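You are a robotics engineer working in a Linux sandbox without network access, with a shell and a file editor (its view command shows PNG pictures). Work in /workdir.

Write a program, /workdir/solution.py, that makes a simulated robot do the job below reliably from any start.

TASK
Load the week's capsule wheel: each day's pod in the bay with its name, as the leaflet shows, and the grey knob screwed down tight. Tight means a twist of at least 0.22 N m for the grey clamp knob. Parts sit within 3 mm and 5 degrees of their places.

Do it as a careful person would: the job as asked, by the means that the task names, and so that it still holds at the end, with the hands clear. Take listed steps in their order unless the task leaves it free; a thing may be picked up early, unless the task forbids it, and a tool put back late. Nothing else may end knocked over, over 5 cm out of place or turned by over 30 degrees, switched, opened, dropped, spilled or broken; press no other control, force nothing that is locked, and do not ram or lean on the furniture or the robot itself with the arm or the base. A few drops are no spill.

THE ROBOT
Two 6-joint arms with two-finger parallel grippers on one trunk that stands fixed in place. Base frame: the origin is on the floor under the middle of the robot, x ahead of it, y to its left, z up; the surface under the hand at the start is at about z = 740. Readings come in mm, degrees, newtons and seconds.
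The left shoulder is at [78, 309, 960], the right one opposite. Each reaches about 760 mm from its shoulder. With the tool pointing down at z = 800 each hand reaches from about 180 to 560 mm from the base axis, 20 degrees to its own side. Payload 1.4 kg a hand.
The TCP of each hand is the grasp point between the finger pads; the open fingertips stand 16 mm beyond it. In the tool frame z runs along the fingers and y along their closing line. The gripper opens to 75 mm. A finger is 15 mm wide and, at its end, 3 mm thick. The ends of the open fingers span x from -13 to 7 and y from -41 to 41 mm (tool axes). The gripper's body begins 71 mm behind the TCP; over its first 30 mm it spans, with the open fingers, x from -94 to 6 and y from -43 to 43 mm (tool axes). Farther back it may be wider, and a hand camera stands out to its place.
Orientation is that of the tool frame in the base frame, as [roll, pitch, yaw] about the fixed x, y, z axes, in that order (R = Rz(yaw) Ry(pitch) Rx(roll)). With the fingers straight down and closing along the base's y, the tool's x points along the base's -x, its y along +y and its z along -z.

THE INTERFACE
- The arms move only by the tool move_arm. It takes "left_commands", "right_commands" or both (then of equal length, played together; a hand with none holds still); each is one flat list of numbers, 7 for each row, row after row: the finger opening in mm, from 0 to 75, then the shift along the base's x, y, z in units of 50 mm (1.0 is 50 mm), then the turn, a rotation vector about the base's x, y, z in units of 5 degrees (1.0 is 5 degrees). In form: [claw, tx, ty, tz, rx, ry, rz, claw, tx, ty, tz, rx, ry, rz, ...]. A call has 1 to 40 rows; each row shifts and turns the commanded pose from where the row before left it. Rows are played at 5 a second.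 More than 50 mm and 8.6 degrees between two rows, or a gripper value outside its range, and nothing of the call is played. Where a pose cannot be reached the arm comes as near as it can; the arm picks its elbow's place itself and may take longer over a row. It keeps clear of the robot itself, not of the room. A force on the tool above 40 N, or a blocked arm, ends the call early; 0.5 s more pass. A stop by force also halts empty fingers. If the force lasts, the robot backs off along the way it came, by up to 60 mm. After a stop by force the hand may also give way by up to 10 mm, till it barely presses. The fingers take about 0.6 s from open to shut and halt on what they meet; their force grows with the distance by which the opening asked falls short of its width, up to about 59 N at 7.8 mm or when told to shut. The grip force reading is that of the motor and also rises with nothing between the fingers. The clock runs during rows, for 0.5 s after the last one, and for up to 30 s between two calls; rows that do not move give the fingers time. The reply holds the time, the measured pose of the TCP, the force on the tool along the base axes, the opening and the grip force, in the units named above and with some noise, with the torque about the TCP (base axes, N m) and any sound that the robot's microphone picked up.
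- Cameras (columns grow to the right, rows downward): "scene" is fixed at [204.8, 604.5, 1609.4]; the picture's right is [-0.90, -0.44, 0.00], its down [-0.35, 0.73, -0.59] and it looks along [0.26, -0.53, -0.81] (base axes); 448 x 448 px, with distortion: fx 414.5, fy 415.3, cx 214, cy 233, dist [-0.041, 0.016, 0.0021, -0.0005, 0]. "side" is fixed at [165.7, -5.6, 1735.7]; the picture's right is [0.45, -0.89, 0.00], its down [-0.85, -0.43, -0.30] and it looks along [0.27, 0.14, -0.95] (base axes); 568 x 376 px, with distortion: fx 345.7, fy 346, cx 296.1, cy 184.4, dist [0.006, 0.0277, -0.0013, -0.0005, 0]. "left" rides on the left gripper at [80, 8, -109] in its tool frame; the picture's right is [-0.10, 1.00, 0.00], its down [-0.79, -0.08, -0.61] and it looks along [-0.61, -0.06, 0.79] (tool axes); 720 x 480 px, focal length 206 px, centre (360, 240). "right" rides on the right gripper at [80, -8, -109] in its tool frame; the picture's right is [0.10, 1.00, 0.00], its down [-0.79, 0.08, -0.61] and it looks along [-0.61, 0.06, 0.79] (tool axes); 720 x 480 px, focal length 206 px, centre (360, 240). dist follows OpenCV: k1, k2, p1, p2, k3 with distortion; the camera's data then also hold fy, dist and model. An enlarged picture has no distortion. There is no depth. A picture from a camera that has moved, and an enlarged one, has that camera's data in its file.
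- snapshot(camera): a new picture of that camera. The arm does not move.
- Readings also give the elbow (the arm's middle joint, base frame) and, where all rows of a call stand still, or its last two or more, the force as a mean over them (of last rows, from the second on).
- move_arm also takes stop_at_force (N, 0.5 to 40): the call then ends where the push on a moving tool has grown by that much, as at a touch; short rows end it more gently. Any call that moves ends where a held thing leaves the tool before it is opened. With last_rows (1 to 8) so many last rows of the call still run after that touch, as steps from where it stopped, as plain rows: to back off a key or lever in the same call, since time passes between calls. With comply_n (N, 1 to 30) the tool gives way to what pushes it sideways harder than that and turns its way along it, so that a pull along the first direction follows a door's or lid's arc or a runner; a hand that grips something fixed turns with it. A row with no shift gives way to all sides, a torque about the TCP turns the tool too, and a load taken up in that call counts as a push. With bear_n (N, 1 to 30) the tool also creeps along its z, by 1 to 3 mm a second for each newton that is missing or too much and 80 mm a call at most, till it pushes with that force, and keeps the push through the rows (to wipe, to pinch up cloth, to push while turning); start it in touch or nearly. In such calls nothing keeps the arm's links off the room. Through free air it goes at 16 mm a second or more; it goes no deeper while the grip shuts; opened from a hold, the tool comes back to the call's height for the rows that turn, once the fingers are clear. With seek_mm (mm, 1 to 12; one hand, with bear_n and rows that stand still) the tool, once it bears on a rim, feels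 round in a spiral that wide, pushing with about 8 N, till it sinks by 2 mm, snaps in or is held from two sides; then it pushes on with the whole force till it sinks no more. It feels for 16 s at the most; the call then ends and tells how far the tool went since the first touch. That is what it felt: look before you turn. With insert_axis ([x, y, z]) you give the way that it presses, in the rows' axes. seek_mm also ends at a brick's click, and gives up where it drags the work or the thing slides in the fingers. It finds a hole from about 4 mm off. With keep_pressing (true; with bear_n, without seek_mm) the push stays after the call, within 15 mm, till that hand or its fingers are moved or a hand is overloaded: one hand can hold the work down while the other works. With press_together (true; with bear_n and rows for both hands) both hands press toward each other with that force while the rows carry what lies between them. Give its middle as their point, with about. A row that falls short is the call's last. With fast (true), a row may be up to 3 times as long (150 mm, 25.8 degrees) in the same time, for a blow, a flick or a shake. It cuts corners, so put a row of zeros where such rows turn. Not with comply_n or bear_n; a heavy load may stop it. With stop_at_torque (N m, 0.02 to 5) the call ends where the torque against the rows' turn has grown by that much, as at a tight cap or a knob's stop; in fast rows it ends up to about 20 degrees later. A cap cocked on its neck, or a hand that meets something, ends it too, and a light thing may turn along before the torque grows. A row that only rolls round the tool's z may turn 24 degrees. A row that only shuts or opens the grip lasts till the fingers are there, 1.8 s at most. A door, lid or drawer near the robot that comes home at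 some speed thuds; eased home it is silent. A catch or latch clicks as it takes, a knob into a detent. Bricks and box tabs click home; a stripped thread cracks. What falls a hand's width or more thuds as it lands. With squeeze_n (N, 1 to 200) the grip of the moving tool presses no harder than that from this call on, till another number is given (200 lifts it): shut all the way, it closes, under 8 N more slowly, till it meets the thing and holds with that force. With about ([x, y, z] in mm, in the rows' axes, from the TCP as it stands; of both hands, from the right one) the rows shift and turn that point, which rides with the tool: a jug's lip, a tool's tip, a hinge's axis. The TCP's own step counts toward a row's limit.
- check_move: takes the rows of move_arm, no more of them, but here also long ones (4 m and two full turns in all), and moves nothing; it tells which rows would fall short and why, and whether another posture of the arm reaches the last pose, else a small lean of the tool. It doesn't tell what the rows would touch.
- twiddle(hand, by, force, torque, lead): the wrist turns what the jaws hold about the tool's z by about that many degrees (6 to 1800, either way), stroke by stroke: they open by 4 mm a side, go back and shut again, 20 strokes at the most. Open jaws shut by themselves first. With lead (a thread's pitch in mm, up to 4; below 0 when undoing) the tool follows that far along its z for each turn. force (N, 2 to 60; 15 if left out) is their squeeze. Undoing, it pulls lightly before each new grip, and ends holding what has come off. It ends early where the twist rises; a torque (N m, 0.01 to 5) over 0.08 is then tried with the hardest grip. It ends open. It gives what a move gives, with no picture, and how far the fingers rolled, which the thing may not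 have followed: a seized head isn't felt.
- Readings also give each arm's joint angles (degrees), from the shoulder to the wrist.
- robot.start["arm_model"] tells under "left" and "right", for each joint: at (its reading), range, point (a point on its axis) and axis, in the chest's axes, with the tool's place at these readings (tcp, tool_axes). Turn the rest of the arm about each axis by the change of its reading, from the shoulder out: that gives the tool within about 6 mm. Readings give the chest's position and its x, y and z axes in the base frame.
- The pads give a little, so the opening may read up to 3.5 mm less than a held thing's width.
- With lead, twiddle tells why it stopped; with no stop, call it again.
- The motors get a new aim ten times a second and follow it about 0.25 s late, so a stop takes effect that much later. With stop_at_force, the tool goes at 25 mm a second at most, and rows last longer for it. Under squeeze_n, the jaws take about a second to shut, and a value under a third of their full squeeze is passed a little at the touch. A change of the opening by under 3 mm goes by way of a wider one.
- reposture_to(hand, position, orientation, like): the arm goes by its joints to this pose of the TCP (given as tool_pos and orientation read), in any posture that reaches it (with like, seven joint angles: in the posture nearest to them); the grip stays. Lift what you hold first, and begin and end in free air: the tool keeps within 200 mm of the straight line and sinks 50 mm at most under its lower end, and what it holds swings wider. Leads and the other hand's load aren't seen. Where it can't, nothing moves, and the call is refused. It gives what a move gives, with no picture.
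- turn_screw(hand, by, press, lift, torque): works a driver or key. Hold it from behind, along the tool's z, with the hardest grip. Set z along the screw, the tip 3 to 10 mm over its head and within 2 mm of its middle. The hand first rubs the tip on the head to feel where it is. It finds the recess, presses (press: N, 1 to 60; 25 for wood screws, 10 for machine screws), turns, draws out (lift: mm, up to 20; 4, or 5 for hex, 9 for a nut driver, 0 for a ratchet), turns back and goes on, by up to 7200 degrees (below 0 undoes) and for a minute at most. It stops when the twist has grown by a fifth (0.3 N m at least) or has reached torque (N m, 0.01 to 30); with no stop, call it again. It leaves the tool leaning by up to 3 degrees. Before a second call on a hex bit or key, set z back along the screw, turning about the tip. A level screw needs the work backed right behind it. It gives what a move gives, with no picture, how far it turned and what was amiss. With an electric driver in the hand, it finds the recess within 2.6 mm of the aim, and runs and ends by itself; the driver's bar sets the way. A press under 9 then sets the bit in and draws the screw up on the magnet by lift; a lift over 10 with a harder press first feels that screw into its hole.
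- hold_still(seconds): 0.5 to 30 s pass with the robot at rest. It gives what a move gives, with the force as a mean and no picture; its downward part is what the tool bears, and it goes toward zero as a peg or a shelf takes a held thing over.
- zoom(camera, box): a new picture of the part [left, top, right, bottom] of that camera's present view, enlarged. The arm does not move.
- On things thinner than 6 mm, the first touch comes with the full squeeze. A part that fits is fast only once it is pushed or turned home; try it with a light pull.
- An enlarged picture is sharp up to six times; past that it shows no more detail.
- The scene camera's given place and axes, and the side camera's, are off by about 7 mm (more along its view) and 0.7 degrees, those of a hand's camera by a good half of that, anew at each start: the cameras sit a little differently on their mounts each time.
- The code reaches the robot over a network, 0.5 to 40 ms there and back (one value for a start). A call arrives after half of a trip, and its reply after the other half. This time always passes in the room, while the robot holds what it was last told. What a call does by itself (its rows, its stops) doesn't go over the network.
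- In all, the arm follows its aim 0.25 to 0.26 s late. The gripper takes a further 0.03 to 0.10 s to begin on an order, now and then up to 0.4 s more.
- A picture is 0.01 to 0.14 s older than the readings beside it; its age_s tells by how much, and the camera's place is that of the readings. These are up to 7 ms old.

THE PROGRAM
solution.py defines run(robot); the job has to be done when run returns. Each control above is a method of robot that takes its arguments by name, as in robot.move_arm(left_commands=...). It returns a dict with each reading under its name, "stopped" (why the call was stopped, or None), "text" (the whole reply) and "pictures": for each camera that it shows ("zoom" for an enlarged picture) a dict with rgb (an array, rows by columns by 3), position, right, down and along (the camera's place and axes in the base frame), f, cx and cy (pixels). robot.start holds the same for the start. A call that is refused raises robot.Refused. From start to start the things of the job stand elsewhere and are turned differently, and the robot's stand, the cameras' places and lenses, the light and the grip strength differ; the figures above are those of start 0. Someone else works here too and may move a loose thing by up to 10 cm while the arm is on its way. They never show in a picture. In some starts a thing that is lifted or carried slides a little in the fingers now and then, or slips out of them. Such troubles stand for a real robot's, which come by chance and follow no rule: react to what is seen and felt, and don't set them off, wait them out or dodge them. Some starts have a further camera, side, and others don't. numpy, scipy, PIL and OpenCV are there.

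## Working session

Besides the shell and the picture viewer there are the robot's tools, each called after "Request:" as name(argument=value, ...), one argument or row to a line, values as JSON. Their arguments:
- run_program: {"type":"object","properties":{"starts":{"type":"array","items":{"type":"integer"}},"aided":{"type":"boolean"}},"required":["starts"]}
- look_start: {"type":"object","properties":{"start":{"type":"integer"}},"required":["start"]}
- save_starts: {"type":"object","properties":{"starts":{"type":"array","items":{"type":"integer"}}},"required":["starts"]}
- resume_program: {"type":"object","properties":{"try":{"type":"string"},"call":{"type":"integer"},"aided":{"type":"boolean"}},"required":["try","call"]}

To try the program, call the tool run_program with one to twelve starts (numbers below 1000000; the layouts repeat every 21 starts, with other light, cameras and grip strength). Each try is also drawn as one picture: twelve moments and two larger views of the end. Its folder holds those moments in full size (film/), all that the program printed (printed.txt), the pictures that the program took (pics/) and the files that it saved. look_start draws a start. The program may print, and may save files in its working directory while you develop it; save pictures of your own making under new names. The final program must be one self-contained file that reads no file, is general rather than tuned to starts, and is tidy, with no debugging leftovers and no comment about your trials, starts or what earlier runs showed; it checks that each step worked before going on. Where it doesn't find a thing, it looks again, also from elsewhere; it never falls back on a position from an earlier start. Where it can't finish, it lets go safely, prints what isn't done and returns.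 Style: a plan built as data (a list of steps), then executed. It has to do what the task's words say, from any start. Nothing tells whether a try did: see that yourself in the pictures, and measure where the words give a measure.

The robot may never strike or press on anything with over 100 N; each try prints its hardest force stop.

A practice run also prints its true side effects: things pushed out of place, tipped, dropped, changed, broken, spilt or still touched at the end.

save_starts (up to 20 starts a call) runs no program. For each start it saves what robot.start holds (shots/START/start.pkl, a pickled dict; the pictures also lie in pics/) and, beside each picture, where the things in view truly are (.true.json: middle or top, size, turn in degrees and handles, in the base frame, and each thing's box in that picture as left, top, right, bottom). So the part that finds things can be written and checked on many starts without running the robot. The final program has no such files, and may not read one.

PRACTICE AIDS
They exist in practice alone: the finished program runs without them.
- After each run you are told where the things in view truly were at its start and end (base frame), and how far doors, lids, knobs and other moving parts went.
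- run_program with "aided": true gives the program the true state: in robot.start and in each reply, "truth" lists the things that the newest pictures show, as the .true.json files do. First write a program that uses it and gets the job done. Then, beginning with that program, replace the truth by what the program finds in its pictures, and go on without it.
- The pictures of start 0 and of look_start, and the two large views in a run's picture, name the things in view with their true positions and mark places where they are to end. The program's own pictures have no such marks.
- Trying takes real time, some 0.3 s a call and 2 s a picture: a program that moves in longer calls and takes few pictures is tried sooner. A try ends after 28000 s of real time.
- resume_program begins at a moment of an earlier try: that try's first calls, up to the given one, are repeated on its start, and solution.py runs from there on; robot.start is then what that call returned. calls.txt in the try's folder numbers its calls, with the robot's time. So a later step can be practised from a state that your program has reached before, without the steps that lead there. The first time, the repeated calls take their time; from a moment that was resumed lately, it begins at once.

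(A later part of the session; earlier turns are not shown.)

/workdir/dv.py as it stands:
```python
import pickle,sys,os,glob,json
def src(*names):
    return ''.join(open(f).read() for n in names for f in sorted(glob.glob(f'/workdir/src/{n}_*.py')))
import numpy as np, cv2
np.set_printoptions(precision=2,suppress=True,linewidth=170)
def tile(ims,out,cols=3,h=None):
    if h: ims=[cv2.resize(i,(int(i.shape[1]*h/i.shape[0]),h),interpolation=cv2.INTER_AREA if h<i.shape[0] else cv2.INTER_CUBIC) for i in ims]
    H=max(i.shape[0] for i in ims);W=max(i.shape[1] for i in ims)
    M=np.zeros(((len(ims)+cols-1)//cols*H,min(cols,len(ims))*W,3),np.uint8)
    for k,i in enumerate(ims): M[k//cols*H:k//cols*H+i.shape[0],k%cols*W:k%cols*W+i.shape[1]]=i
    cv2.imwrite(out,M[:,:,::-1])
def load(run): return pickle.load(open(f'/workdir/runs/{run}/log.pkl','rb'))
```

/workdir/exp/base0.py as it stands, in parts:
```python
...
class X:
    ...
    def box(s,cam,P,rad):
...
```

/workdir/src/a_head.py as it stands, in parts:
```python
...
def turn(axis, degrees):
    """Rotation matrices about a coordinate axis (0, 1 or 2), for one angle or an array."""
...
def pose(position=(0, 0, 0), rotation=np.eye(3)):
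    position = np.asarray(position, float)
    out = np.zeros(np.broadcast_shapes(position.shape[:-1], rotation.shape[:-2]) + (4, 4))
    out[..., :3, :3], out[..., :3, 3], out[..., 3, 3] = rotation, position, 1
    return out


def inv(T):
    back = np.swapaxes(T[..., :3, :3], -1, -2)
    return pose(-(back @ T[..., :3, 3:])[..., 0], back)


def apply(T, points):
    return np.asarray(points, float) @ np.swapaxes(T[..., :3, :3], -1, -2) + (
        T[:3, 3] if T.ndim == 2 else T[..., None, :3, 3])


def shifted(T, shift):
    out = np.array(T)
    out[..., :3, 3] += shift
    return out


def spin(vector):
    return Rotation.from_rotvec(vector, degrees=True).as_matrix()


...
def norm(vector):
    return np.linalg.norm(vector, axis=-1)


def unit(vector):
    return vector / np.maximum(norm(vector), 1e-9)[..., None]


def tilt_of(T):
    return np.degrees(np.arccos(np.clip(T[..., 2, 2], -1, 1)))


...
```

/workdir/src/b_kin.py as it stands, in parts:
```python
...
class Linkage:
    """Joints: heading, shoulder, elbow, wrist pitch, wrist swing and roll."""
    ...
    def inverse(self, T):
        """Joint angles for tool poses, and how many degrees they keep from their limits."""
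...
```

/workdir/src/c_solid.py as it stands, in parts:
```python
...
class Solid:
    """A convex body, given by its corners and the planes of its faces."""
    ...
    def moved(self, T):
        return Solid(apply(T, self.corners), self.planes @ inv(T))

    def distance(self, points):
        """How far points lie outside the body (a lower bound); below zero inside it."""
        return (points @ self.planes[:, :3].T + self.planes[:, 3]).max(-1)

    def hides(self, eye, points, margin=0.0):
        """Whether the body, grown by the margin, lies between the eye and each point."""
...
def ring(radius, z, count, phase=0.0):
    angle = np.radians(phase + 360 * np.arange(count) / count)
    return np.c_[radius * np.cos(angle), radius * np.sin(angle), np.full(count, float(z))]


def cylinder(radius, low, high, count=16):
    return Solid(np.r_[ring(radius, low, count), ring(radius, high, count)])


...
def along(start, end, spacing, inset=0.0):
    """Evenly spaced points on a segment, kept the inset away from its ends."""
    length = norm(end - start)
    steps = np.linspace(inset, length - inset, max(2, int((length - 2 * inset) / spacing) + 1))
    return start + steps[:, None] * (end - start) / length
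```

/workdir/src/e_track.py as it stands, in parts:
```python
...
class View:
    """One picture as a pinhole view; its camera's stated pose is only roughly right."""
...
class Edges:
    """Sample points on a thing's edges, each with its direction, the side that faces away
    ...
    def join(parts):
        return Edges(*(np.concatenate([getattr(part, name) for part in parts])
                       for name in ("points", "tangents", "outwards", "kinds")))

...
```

View /workdir/v/a.png

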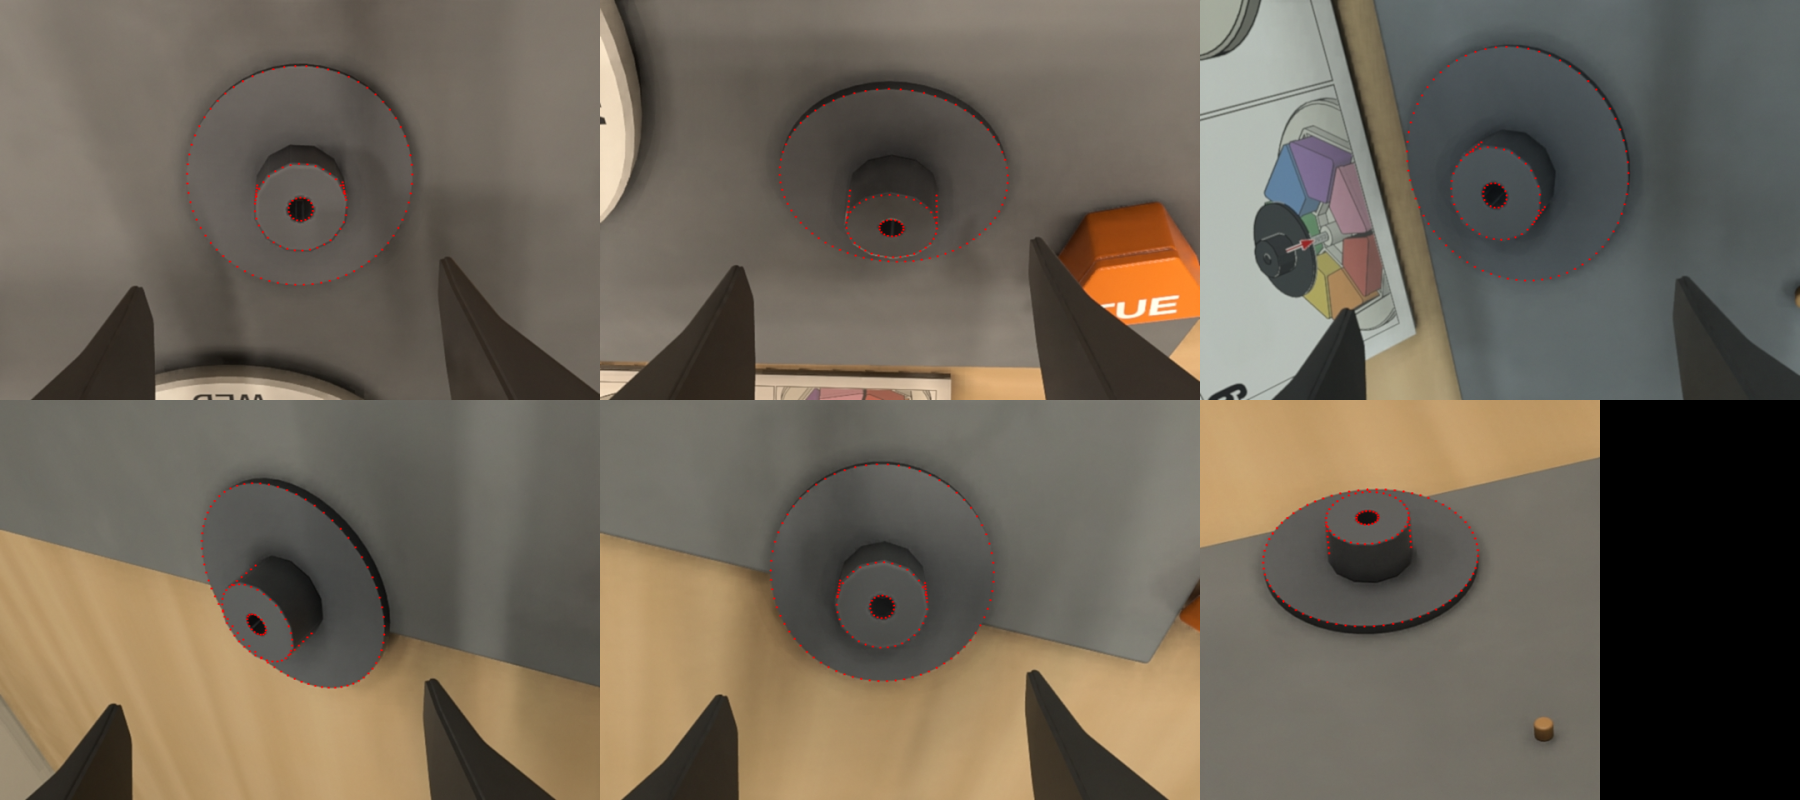

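```bash
cd /workdir; cat > src/f_parts.py <<'E'
# ---------------------------------------------------------------- the gripper (tool frame)

PAD = np.array([-3.0, 0.0, 8.0])  # the middle of the part of a finger that grips
WIDE = 75.0
FINGER_SECTIONS = ((16, -7, 2.5), (-13, -31, 7.5), (-62, -73, 28))  # z, back edge's x, thickness
FINGER_FRONT = 6.5
HOUSING = box((-94, -62, -105), (8, 62, -62))


def finger_solids(opening):
    return [Solid([(x, side * (opening / 2 + y), z) for z, back, thickness in sections
                   for x in (back, FINGER_FRONT) for y in (0, thickness)])
            for side in (1, -1) for sections in (FINGER_SECTIONS[:2], FINGER_SECTIONS[1:])]


def gripper_cloud(opening, camera):
    """Points on the fingers, the housing, the wrist and the camera, for clearance checks."""
    levels, backs, thicknesses = np.array(FINGER_SECTIONS[::-1]).T
    points = []
    for z in (16, 9, 2, -6, -14, -24, -36, -49, -62):
        back, thickness = np.interp(z, levels, backs), np.interp(z, levels, thicknesses)
        points += [(x, side * (opening / 2 + y), z) for x in np.linspace(back, FINGER_FRONT, 4)
                   for side in (1, -1) for y in (0, thickness)]
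    points += itertools.product((-94, -60, -26, 8), (-62, -20, 20, 62), (-64, -100))
    wrist = [ring(36, z, 8) + (-44, 0, 0) for z in (-130, -170)]
    lens = camera[:3, 3] + (box((-12, -12, -23), (12, 12, 1)).corners @ camera[:3, :3].T)
    stalk = along(np.array([0, 0, -120.0]), lens.mean(0), 20)
    return np.vstack([points, *wrist, lens, stalk])


def finger_edges(opening):
    """The fingers' outline as the hand's camera sees it."""
    outline = (((6.3, 2.3, 15), (6.3, 7.5, -14), 1, 1.3), ((6.3, 7.5, -14), (6.3, 23.4, -51), 1, 2),
               ((6.3, 0, 15), (-6.7, 0, 15), -1, 1.5), ((-6.7, 0, 15), (-39.9, 1.3, -25), -1, 2))
    parts = []
    for side in (1, -1):
        place = lambda point: (np.array(point) + (0, opening / 2, 0)) * (1, side, 1)
        for start, end, facing, spacing in outline:
            start, end = place(start), place(end)
            parts.append(Edges(along(start, end, spacing, 3), unit(end - start), (0, side * facing, 0), LIGHTER))
        parts.append(Edges(along(place((5.9, 0, 15)), place((5.9, 2.3, 15)), 0.4, 0.5),
                           (0, 1, 0), (0, 0, 1), LIGHTER))
    return Edges.join(parts)


# ---------------------------------------------------------------- the wheel and its board
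# The wheel's frame is the world frame: its origin is on the board under the stud, and
# Monday's bay, marked by two red dots, lies along -x. The week runs clockwise from there.

UP = np.array([0.0, 0.0, 1.0])
BAY_ANGLE = 360 / 7
WHEEL_RADIUS, BAY_FLOOR, WALL_TOP, STUD_TOP = 100.0, 14.0, 22.0, 56.0
BOARD_LOW, BOARD_HIGH, TABLE = np.array([-110, -315]), np.array([210, 315]), -12.0
POST = [cylinder(9, 0, 38, 8), cylinder(4.2, 0, STUD_TOP, 8)]
FURNITURE = [box((-1000, -1500, -100), (1000, 1500, TABLE)),
             box((*BOARD_LOW, TABLE), (*BOARD_HIGH, 0)),
             cylinder(WHEEL_RADIUS + 1, 0, BAY_FLOOR),
             Solid(np.r_[ring(84, 0, 7), ring(84, WALL_TOP, 7)]),
             *POST,
             cylinder(5, 0, 6, 6).moved(pose((70, 170, 0))),  # the brass pin
             Solid([(x, y, z) for y in (-330, 330) for x, z in ((222, TABLE), (700, TABLE), (400, 330))])]  # leaflet


def wall_edges():
    inner, outer = (ring(apothem / np.cos(np.pi / 7), WALL_TOP, 7) for apothem in (29.9, 74))
    parts = []
    for i in range(7):
        for start, end in ((inner[i], inner[i - 1]), (outer[i], outer[i - 1]), (inner[i], outer[i])):
            tangent = unit(end - start)
            for outward in (np.cross(tangent, UP), np.cross(UP, tangent)):
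                parts.append(Edges(along(start, end, 4, 4) + 1.4 * outward, tangent, outward, DARKER))
    return Edges.join(parts)


WALL_EDGES = wall_edges()


def wheel_edges(eye):
    """The tops of the bays' walls and the chamfered rim."""
    outward = ring(1, 0, 140)
    sight = eye - ring(WHEEL_RADIUS, BAY_FLOOR, 140)
    chamfer_hidden = -(sight * outward).sum(-1) > sight[:, 2]
    rim = np.where(chamfer_hidden[:, None], (WHEEL_RADIUS - 2) * outward + BAY_FLOOR * UP,
                   WHEEL_RADIUS * outward + (BAY_FLOOR - 2) * UP)
    return Edges.join([WALL_EDGES, Edges(rim, np.cross(UP, outward), outward, DARKER)])


# ---------------------------------------------------------------- the loose parts

class Grips:
    """Ways to hold a part: the tool's pose in the part's frame, the width held, and a cost."""

    def __init__(self, families):
        poses, widths, costs = [], [], []
        for closing, zero, width, cost, pad_at in families:
            for sign, pitch in itertools.product((1, -1), range(0, 360, 5)):
                approach = spin(pitch * np.array(closing)) @ zero
                across = sign * np.array(closing)
                rotation = np.column_stack([np.cross(across, approach), across, approach])
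                poses.append(pose(pad_at(approach) - rotation @ PAD, rotation))
                widths.append(width)
                costs.append(cost)
        self.poses, self.widths, self.costs = np.array(poses), np.array(widths), np.array(costs)


class Pod:
    """Origin in the middle, x toward the long face, z toward the lid with the day's name."""

    HALF = 14.0
    PLAN = np.array([(20, -32.4, 0), (20, 32.4, 0), (-20, 13.15, 0), (-20, -13.15, 0)])
    SIDES = unit(np.roll(PLAN, -1, 0) - PLAN)
    NORMALS = np.cross(SIDES, UP)
    solids = [Solid(np.r_[PLAN + HALF * UP, PLAN - HALF * UP])]
    cloud = np.vstack([along(a, b, 9) + z * UP for a, b in zip(PLAN, np.roll(PLAN, -1, 0)) for z in (-14, 14)])
    radius = 40.0
    rests = [np.eye(3), turn(0, 180), turn(1, 90), *(turn(1, 90) @ turn(2, s * (90 + BAY_ANGLE / 2)) for s in (1, -1))]

    def __init__(self, day, index, hue, hue_spread, saturation):
        self.name, self.hue, self.hue_spread, self.saturation = day + " pod", hue, hue_spread, saturation
        self.goal = pose(rotation=turn(2, 180 - index * BAY_ANGLE)) @ pose((52, 0, BAY_FLOOR + self.HALF))
        self.pose, self.placed = None, False

    @classmethod
    def edges(cls, eye):
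        """The outline and the creases of the rounded prism; its body is a little inside its lid."""
        parts = []

        def add(start, end, first, second, rounding, inset, spacing):
            tangent, corner = unit(end - start), (first + second) / (1 + first @ second)
            points = along(start, end, spacing, 2 + rounding) - rounding * corner - inset
            sight = unit(eye - points.mean(0))
            if (first @ sight) * (second @ sight) < 0:
                outward = unit(np.cross(tangent, sight))
                outward *= np.sign(outward @ corner)
                parts.append(Edges(points + rounding * outward, tangent, outward, OUTLINE))
            elif first[2] > 0 and min(first @ sight, second @ sight) > 0.2:
                parts.append(Edges(points + rounding * unit(corner), tangent, second - first, EITHER)[::2])

        for i, (start, normal) in enumerate(zip(cls.PLAN, cls.NORMALS)):
            end, before, lift = cls.PLAN[(i + 1) % 4], cls.NORMALS[i - 1], cls.HALF * UP
            add(start + lift, end + lift, UP, normal, 1.0, 0, 2)
            add(start - lift, end - lift, -UP, normal, 2.3, 0.5 * normal, 2)
            add(start - 15 * UP, start + 13 * UP, before, normal, 3.2, 0.5 * (before + normal) / (1 + before @ normal), 1.5)
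        return Edges.join(parts)


def pod_grips():
    """Across the parallel faces, across lid and base, or across a slanted face and the far corner."""
    families = [((1, 0, 0), -UP, 40, 0.0, lambda approach: -8 * approach),
                ((0, 0, 1), (1, 0, 0), 28, 0.3, lambda approach: (3, 0, 0) - 11 * approach)]
    for normal, corner in ((Pod.NORMALS[1], Pod.PLAN[0]), (Pod.NORMALS[3], Pod.PLAN[1])):
        middle = 0.94 * corner + 28 * normal
        families.append((normal, -UP, 57, 0.4, lambda approach, at=middle: at - 6 * np.sign(approach[2]) * UP))
    return Grips(families)


Pod.grips = pod_grips()


class Knob:
    """Origin in the middle of the underside; a wide flange below a hub with a threaded hole."""

    FLANGE, HUB, TOP = 4.0, 15.25, 22.0
    name, radius = "clamp knob", 40.0
    solids = [cylinder(40, 0, FLANGE), cylinder(15.5, 0, TOP, 12)]
    cloud = np.r_[ring(40, 0, 24), ring(22, 0, 12), ring(15.5, TOP, 12)]
    rests = [np.eye(3)]
    goal = pose((0, 0, STUD_TOP))
    grips = Grips([(turn(2, heading)[1], -UP, 30, 0.0, lambda approach: (18 - 3 * (1 + approach[2])) * UP)
                   for heading in range(0, 180, 15)])

    def __init__(self):
        self.pose, self.placed = None, False

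    @classmethod
    def edges(cls, eye):
        outward = ring(1, 0, 96)
        tangents, parts = np.cross(UP, outward), []
        for radius, z, stride in ((cls.radius, cls.FLANGE, 1), (cls.HUB, cls.TOP, 2)):
            points = radius * outward + z * UP
            side_seen = (unit(eye - points) * outward).sum(-1) > 0.15
            parts.append(Edges(points, tangents, outward, np.where(side_seen, DARKER, OUTLINE))[::stride])
        parts[0] = parts[0][~cls.solids[1].hides(eye, parts[0].points, 1)]
        parts.append(Edges(4.1 * outward + cls.TOP * UP, tangents, -outward, DARKER)[::4])
        return Edges.join(parts)


E
cat > src/h_plan.py <<'E'
# ---------------------------------------------------------------- planning a part's way home

HOVER = 40.0


def clearance(poses, cloud, solids):
    """For each pose, how far the cloud of points stays from the solids."""
    points = apply(poses, cloud)
    return np.min([solid.distance(points).min(-1) for solid in solids], axis=0)


def resting(part, rotation, spot):
    """The part's pose when it stands, so turned, on a spot of the board or the table."""
    return pose(np.asarray(spot) - (part.cloud @ rotation.T)[:, 2].min() * UP, rotation)


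def way_in(tool):
    """The direction in which open fingers come and go: upward, but between their own planes."""
    closing = tool[..., :3, 1]
    return unit(UP - closing * closing[..., 2:])


def opening_for(width, room):
    return np.minimum(width + 2 * room, WIDE)


class Transfer:
    """One pick and place: the arm, the grip's number, and where the part goes."""

    def __init__(self, arm, grip, target, final):
        self.arm, self.grip, self.target, self.final = arm, grip, target, final


class Planner:
    """Finds the cheapest chain of transfers from a part's place to its goal. Between two
    transfers the part stands on a free spot, where either arm can take it anew."""

    PICK_ROOM, PLACE_ROOM = 9.0, 4.0  # gap beside the part for each open finger

    def __init__(self, arms, part, obstacles):
        self.arms, self.part, self.obstacles, self.grips = arms, part, obstacles, part.grips

    def spots(self):
        on_board = [(x, y, 0) for x in (-65, -20, 25, 70) for y in range(-270, 271, 30)]
        on_table = [(BOARD_LOW[0] - 55, y, TABLE) for y in range(-270, 271, 45)]
        spots = np.array(on_board + on_table, float)
        room = clearance(pose(spots + 3 * UP), np.zeros((1, 3)), self.obstacles[2:]) - self.part.radius
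        chosen = []
        for i in np.argsort(norm(spots[:, :2] + (60, 0)) - 2 * np.minimum(room, 45)):
            if room[i] > 14 and all(norm(spots[i] - spot) > 65 for spot in chosen):
                chosen.append(spots[i])
        return chosen[:10]

    def goals(self):
        """The goal, and for a pod beyond the reach of an upright hand the goal with its outer edge raised."""
        if isinstance(self.part, Knob):
            return self.part.goal[None], np.zeros(1)
        leans = np.arange(0, 25, 4)
        hinge = pose((-20, 0, -Pod.HALF))
        return self.part.goal @ hinge @ pose(rotation=turn(1, -leans)) @ inv(hinge), 0.25 * leans

    def reach_costs(self, arm, places):
        """The cost of each grip at each place, by the hand's slant and the joints' room."""
        tools = places[:, None] @ self.grips.poses
        slant, askew = 180 - tilt_of(tools), np.degrees(np.arcsin(np.abs(tools[..., 2, 1])))
        likely = (slant < 62) & (askew < 40)
        room = np.minimum(arm.room(tools[likely]), arm.room(shifted(tools[likely], HOVER * UP)) + 1)
        costs = np.full(likely.shape, np.inf)
        costs[likely] = np.where(room > 2, 0.06 * np.maximum(10 - room, 0), np.inf)
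        return costs + 0.5 + (slant / 55) ** 2 + (askew / 40) ** 2 + self.grips.costs / 2

    def clutter_costs(self, arm, place, grips, room, final):
        """The cost of how closely the hand passes other things, for some grips at one place."""
        tools, costs = place @ self.grips.poses[grips], np.empty(len(grips))
        for width in np.unique(self.grips.widths[grips]):
            same = self.grips.widths[grips] == width
            cloud = gripper_cloud(opening_for(width, room), arm.mount)
            free = np.min([clearance(shifted(tools[same], lift * way_in(tools[same])), cloud, self.obstacles)
                           for lift in (0, 15)], axis=0)
            own = clearance(tools[same], cloud, [solid.moved(place) for solid in self.part.solids])
            costs[same] = np.where(np.minimum(free, own) > 0.5, (np.maximum((3.5 if final else 8) - free, 0) / 5) ** 2, np.inf)
        if final and isinstance(self.part, Pod):
            costs[self.grips.costs[grips] > 0] = np.inf
        return costs

    def route(self, handicap=0.0):
        """The transfers in order, or an empty list if there is no way."""
        part = self.part
        rests = part.rests[:1] if tilt_of(part.pose) < 45 else part.rests
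        yaws = (0,) if isinstance(part, Knob) else range(0, 360, 30)
        stands = [resting(part, turn(2, yaw) @ rest, spot) for spot in self.spots() for rest in rests for yaw in yaws]
        goals, leaning = self.goals()
        places = np.array([part.pose, *stands, *goals])
        first_goal = len(stands) + 1
        costs = np.stack([self.reach_costs(arm, places) for arm in self.arms], 1)
        costs[0] += handicap
        checked = set()
        while True:
            remaining = np.r_[np.full(first_goal, np.inf), leaning]
            for _ in range(4):
                onward = (costs[1:] + remaining[1:, None, None]).min(0)
                remaining[:first_goal] = (costs[:first_goal] + onward).min((1, 2))
            if np.isinf(remaining[0]):
                return []
            transfers, visits, at = [], set(), 0
            while at < first_goal and len(transfers) < 5:
                hand, grip = np.unravel_index((costs[at] + onward).argmin(), onward.shape)
                to = 1 + (costs[1:, hand, grip] + remaining[1:]).argmin()
                transfers.append(Transfer(self.arms[hand], grip, places[to], to >= first_goal))
                visits |= {(at, hand), (to, hand)}
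                at = to
            if visits <= checked:
                return transfers
            for at, hand in visits - checked:
                grips, final = np.flatnonzero(np.isfinite(costs[at, hand])), at >= first_goal
                room = self.PLACE_ROOM if final else self.PICK_ROOM
                costs[at, hand, grips] += self.clutter_costs(self.arms[hand], places[at], grips, room, final)
            checked |= visits


E
cat > t_plan.py <<'E'
from dv import *
exec(src('a','b','c','e','f','h'))
import time
DAYS=[('MON','red'),('TUE','orange'),('WED','yellow'),('THU','green'),('FRI','blue'),('SAT','purple'),('SUN','pink')]
class A:
    def __init__(s,d,h,W):
        s.side=h;s.L=Linkage(d['arm_model'][h],np.array(d['chest position']));s.W=W
        p=d['pictures'][h];T=pose(d[h+'_tool_pos'],Rotation.from_euler('xyz',d[h+'_orientation'],degrees=True).as_matrix());s.mount=inv(T)@View(p).stated
    def room(s,T): return s.L.inverse(shifted(T,s.W))[1]
WH={0:(550,110),15:(500,110),17:(550,160)}
for s in (map(int,sys.argv[1:]) if sys.argv[1:] else range(21)):
    d=pickle.load(open(f'shots/{s}/start.pkl','rb'));T={}
    for f in glob.glob(f'shots/{s}/pics/*.true.json'):
        for t in json.load(open(f))['things']: T[t['name'].split()[0]]=t
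    W=np.r_[T['pod']['centre'][:2] if 'pod' in T else WH[s],752.]
    arms=[A(d,h,W) for h in('left','right')]; parts=[]
    for i,(n,c) in enumerate(DAYS):
        p=Pod(n,i,0,0,0);t=T[c];p.pose=pose(t['centre']-W,turn(2,t['yaw']-90)@turn(1,90 if t['tilt']>60 else 0))
        if 0<t['tilt']<60:p.pose[2,3]=14
        parts.append(p)
    k=Knob();k.pose=pose(T['grey']['centre']-W-[0,0,11]);parts.append(k)
    out=[];t0=time.time()
    for p in parts:
        obs=FURNITURE+[so.moved(o.pose) for o in parts if o is not p for so in o.solids]
        r=Planner(arms,p,obs).route(); txt=p.name[:3]+':';at=p.pose
        for t in r:
            g=p.grips.poses[t.grip]; txt+=f"{t.arm.side[0]}{int(p.grips.widths[t.grip])}/{int(round(180-tilt_of(at@g)))}"+(f"lean{int(round(tilt_of(t.target)))}" if t.final and tilt_of(t.target)>1 else '')+'>';at=t.target
        out.append(txt[:-1] if r else txt+'NONE!!'); p.pose=p.goal
    print(s,W[:2].astype(int),' '.join(out),round(time.time()-t0))
E
python3 t_plan.py
```

```text
0 [550 110] MON:r57/0>l40/0 TUE:l40/15 WED:r40/0>l40/15 THU:l40/25 FRI:r57/40>l40/0lean12 SAT:l40/20 SUN:l40/10 cla:l30/15 1
1 [500 110] MON:l40/0 TUE:l40/15>l40/0 WED:l40/45>l40/0 THU:l40/0>l40/10 FRI:r40/0>l40/0lean4 SAT:l57/0>l40/10 SUN:r40/45>l40/5 cla:l30/35 3
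2 [500 160] MON:l40/0 TUE:l40/0 WED:r57/30>l40/0 THU:l40/40>l40/5 FRI:l40/30 SAT:l57/30>l40/5 SUN:r40/0>l40/5 cla:l30/0 2Traceback (most recent call last):
  File "/workdir/t_plan.py", line 18, in <module>
    p=Pod(n,i,0,0,0);t=T[c];p.pose=pose(t['centre']-W,turn(2,t['yaw']-90)@turn(1,90 if t['tilt']>60 else 0))
                                                             ~^^^^^^^
KeyError: 'yaw'
```

```bash
cd /workdir; ls -la . src exp runs v | head -120; wc -l src/*.py; cat src/a_head.py src/b_kin.py src/c_solid.py
```

```text
.:
total 104
drwxr-xr-x  9 agent agent 4096 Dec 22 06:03 .
drwxr-xr-x 22 root  root  4096 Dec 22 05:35 ..
-rw-r--r--  1 agent agent 3468 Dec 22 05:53 cal1.py
-rw-r--r--  1 agent agent 1980 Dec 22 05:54 cal2.py
-rw-r--r--  1 agent agent 5418 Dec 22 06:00 cal3.py
-rw-r--r--  1 agent agent 2578 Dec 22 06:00 cal4.py
-rw-r--r--  1 agent agent 3356 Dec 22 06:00 cal5.py
-rw-r--r--  1 agent agent 2708 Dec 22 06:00 cal6.py
-rw-r--r--  1 agent agent 1661 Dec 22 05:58 col1.py
-rw-r--r--  1 agent agent  759 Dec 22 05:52 dv.py
drwxr-xr-x  2 agent agent 4096 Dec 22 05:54 exp
-rw-r--r--  1 agent agent 2582 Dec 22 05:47 fit1.py
-rw-r--r--  1 agent agent  801 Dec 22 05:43 mont.py
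drwxr-xr-x  2 agent agent 4096 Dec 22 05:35 pics
drwxr-xr-x 12 agent agent 4096 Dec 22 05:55 runs
drwxr-xr-x 23 agent agent 4096 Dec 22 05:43 shots
-rw-r--r--  1 agent agent 8898 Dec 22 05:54 solution.py
drwxr-xr-x  2 agent agent 4096 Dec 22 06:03 src
drwxr-xr-x  3 agent agent 4096 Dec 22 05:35 start0
-rw-r--r--  1 agent agent 1048 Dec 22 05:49 t_kin.py
-rw-r--r--  1 agent agent 1794 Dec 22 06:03 t_plan.py
-rw-r--r--  1 agent agent  644 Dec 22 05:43 tab.py
drwxr-xr-x  2 agent agent 4096 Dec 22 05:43 v

exp:
total 20
drwxr-xr-x 2 agent agent 4096 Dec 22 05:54 .
drwxr-xr-x 9 agent agent 4096 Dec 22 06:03 ..
-rw-r--r-- 1 agent agent 2492 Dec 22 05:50 base0.py
-rw-r--r-- 1 agent agent 1204 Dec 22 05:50 e1.py
-rw-r--r-- 1 agent agent 1076 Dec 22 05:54 e2.py

runs:
total 48
drwxr-xr-x 12 agent agent 4096 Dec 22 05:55 .
drwxr-xr-x  9 agent agent 4096 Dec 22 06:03 ..
drwxr-xr-x  3 agent agent 4096 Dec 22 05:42 002_start1
drwxr-xr-x  4 agent agent 4096 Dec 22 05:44 004_start9
drwxr-xr-x  4 agent agent 4096 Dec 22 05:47 005_start9
drwxr-xr-x  4 agent agent 4096 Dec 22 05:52 006_start30
drwxr-xr-x  4 agent agent 4096 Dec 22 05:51 006_start51
drwxr-xr-x  4 agent agent 4096 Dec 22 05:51 006_start9
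drwxr-xr-x  4 agent agent 4096 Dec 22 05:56 007_start19
drwxr-xr-x  4 agent agent 4096 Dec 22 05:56 007_start4
drwxr-xr-x  4 agent agent 4096 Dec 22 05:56 007_start6
drwxr-xr-x  4 agent agent 4096 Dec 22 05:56 007_start8

src:
total 48
drwxr-xr-x 2 agent agent 4096 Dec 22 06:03 .
drwxr-xr-x 9 agent agent 4096 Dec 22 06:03 ..
-rw-r--r-- 1 agent agent 2166 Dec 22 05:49 a_head.py
-rw-r--r-- 1 agent agent 3164 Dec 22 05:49 b_kin.py
-rw-r--r-- 1 agent agent 1874 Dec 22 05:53 c_solid.py
-rw-r--r-- 1 agent agent 8111 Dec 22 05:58 e_track.py
-rw-r--r-- 1 agent agent 9317 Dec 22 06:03 f_parts.py
-rw-r--r-- 1 agent agent 5927 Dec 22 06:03 h_plan.py

v:
total 2568
drwxr-xr-x 2 agent agent    4096 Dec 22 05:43 .
drwxr-xr-x 9 agent agent    4096 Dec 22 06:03 ..
-rw-r--r-- 1 agent agent 1276081 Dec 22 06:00 a.png
-rw-r--r-- 1 agent agent 1341923 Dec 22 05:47 b.png
   78 src/a_head.py
   59 src/b_kin.py
   47 src/c_solid.py
  159 src/e_track.py
  187 src/f_parts.py
  120 src/h_plan.py
  650 total
import itertools

import cv2
import numpy as np
from scipy.ndimage import gaussian_filter1d, map_coordinates
from scipy.optimize import least_squares
from scipy.spatial import ConvexHull
from scipy.spatial.transform import Rotation


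# ---------------------------------------------------------------- poses (4 x 4, mm, degrees)

def turn(axis, degrees):
    """Rotation matrices about a coordinate axis (0, 1 or 2), for one angle or an array."""
    angle = np.radians(np.asarray(degrees, float))
    i, j = (axis + 1) % 3, (axis + 2) % 3
    out = np.zeros(angle.shape + (3, 3))
    out[..., axis, axis] = 1
    out[..., i, i] = out[..., j, j] = np.cos(angle)
    out[..., j, i] = np.sin(angle)
    out[..., i, j] = -np.sin(angle)
    return out


def pose(position=(0, 0, 0), rotation=np.eye(3)):
    position = np.asarray(position, float)
    out = np.zeros(np.broadcast_shapes(position.shape[:-1], rotation.shape[:-2]) + (4, 4))
    out[..., :3, :3], out[..., :3, 3], out[..., 3, 3] = rotation, position, 1
    return out


def inv(T):
    back = np.swapaxes(T[..., :3, :3], -1, -2)
    return pose(-(back @ T[..., :3, 3:])[..., 0], back)


def apply(T, points):
    return np.asarray(points, float) @ np.swapaxes(T[..., :3, :3], -1, -2) + (
        T[:3, 3] if T.ndim == 2 else T[..., None, :3, 3])


def shifted(T, shift):
    out = np.array(T)
    out[..., :3, 3] += shift
    return out


def spin(vector):
    return Rotation.from_rotvec(vector, degrees=True).as_matrix()


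def gap(a, b):
    """The shift and the rotation vector that take pose a to pose b, as six numbers."""
    twist = Rotation.from_matrix(b[:3, :3] @ a[:3, :3].T).as_rotvec(degrees=True)
    return np.r_[b[:3, 3] - a[:3, 3], twist]


def nudged(T, step):
    """Pose T after the six-number step (see gap)."""
    return pose(T[:3, 3] + step[:3], spin(step[3:]) @ T[:3, :3])


def norm(vector):
    return np.linalg.norm(vector, axis=-1)


def unit(vector):
    return vector / np.maximum(norm(vector), 1e-9)[..., None]


def tilt_of(T):
    return np.degrees(np.arccos(np.clip(T[..., 2, 2], -1, 1)))


def heading_of(T):
    return np.degrees(np.arctan2(T[..., 1, 0], T[..., 0, 0]))


# ---------------------------------------------------------------- the arm's kinematics

class Linkage:
    """Joints: heading, shoulder, elbow, wrist pitch, wrist swing and roll."""

    def __init__(self, model, chest):
        point, at = np.array(model["point"]), np.array(model["at"])
        axis, tool_axes = np.array(model["axis"]), np.array(model["tool_axes"])
        self.base = np.r_[point[0, :2], point[1, 2]] + chest
        self.offset = norm(point[1, :2] - point[0, :2])
        self.upper, self.fore = norm(point[3] - point[1]), norm(point[4] - point[3])
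        bend = np.arccos((point[3] - point[1]) @ (point[4] - point[3]) / self.upper / self.fore)
        self.crank = at[3] - np.degrees(bend)
        wrist = point[5] + axis[5] * ((point[6] - point[5]) @ axis[5])
        self.neck = norm(wrist - point[4])
        self.tool = tool_axes @ (np.array(model["tcp"]) - wrist)
        limits = np.array(model["range"])[[0, 1, 3, 4, 5, 6]]
        limits[0] = -110, 110
        limits[2, 0] = self.crank + 10
        limits[4] -= limits[4].mean()
        self.limits = limits

    def frames(self, q):
        """The shoulder, elbow, wrist pitch and wrist centre points, and the tool's pose."""
        q = np.asarray(q, float)
        heading = turn(2, q[..., 0])
        pitch = q[..., 1] + q[..., 2] + q[..., 3]
        points = [self.base + self.offset * heading[..., 0]]
        for length, angle in ((self.upper, q[..., 1]), (self.fore, q[..., 1] + q[..., 2] - self.crank),
                              (self.neck, pitch)):
            points.append(points[-1] + length * (heading @ turn(1, angle))[..., 2])
        rotation = heading @ turn(1, pitch) @ turn(0, q[..., 4]) @ turn(2, q[..., 5])
        return points, pose(points[-1] + rotation @ self.tool, rotation)

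    def forward(self, q):
        return self.frames(q)[1]

    def inverse(self, T):
        """Joint angles for tool poses, and how many degrees they keep from their limits."""
        wrist = T[..., :3, 3] - T[..., :3, :3] @ self.tool - self.base
        heading = np.degrees(np.arctan2(wrist[..., 1], wrist[..., 0]))
        M = turn(2, -heading) @ T[..., :3, :3]
        pitch = np.arctan2(M[..., 0, 2], M[..., 2, 2]) % (2 * np.pi)
        swing = -np.arcsin(np.clip(M[..., 1, 2], -1, 1))
        roll = np.arctan2(M[..., 1, 0], M[..., 1, 1])
        out = norm(wrist[..., :2]) - self.offset - self.neck * np.sin(pitch)
        up = wrist[..., 2] - self.neck * np.cos(pitch)
        span = np.hypot(out, up)
        cosine = (span ** 2 - self.upper ** 2 - self.fore ** 2) / (2 * self.upper * self.fore)
        bend = np.arccos(np.clip(cosine, -1, 1))
        shoulder = np.arctan2(out, up) - np.arctan2(self.fore * np.sin(bend),
                                                    self.upper + self.fore * np.cos(bend))
        elbow = bend + np.radians(self.crank)
        q = np.degrees(np.stack([np.radians(heading), shoulder, elbow, pitch - shoulder - elbow,
                                 swing, roll], -1))
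        room = np.minimum(q - self.limits[:, 0], self.limits[:, 1] - q).min(-1)
        return q, room - np.maximum(span - self.upper - self.fore, 0)


# ---------------------------------------------------------------- convex solids

class Solid:
    """A convex body, given by its corners and the planes of its faces."""

    def __init__(self, corners, planes=None):
        self.corners = np.asarray(corners, float)
        if planes is None:
            planes = np.unique(ConvexHull(self.corners).equations.round(5), axis=0)
        self.planes = planes

    def moved(self, T):
        return Solid(apply(T, self.corners), self.planes @ inv(T))

    def distance(self, points):
        """How far points lie outside the body (a lower bound); below zero inside it."""
        return (points @ self.planes[:, :3].T + self.planes[:, 3]).max(-1)

    def hides(self, eye, points, margin=0.0):
        """Whether the body, grown by the margin, lies between the eye and each point."""
        height = self.planes[:, :3] @ eye + self.planes[:, 3] - margin
        rate = (points - eye) @ self.planes[:, :3].T
        crossing = -height / np.where(np.abs(rate) < 1e-9, 1e-9, rate)
        enter = np.where(rate < 0, crossing, 0).max(-1)
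        return enter < np.minimum(np.where(rate >= 0, crossing, 1).min(-1), 1)


def ring(radius, z, count, phase=0.0):
    angle = np.radians(phase + 360 * np.arange(count) / count)
    return np.c_[radius * np.cos(angle), radius * np.sin(angle), np.full(count, float(z))]


def cylinder(radius, low, high, count=16):
    return Solid(np.r_[ring(radius, low, count), ring(radius, high, count)])


def box(low, high):
    return Solid(list(itertools.product(*zip(low, high))))


def along(start, end, spacing, inset=0.0):
    """Evenly spaced points on a segment, kept the inset away from its ends."""
    length = norm(end - start)
    steps = np.linspace(inset, length - inset, max(2, int((length - 2 * inset) / spacing) + 1))
    return start + steps[:, None] * (end - start) / length
```

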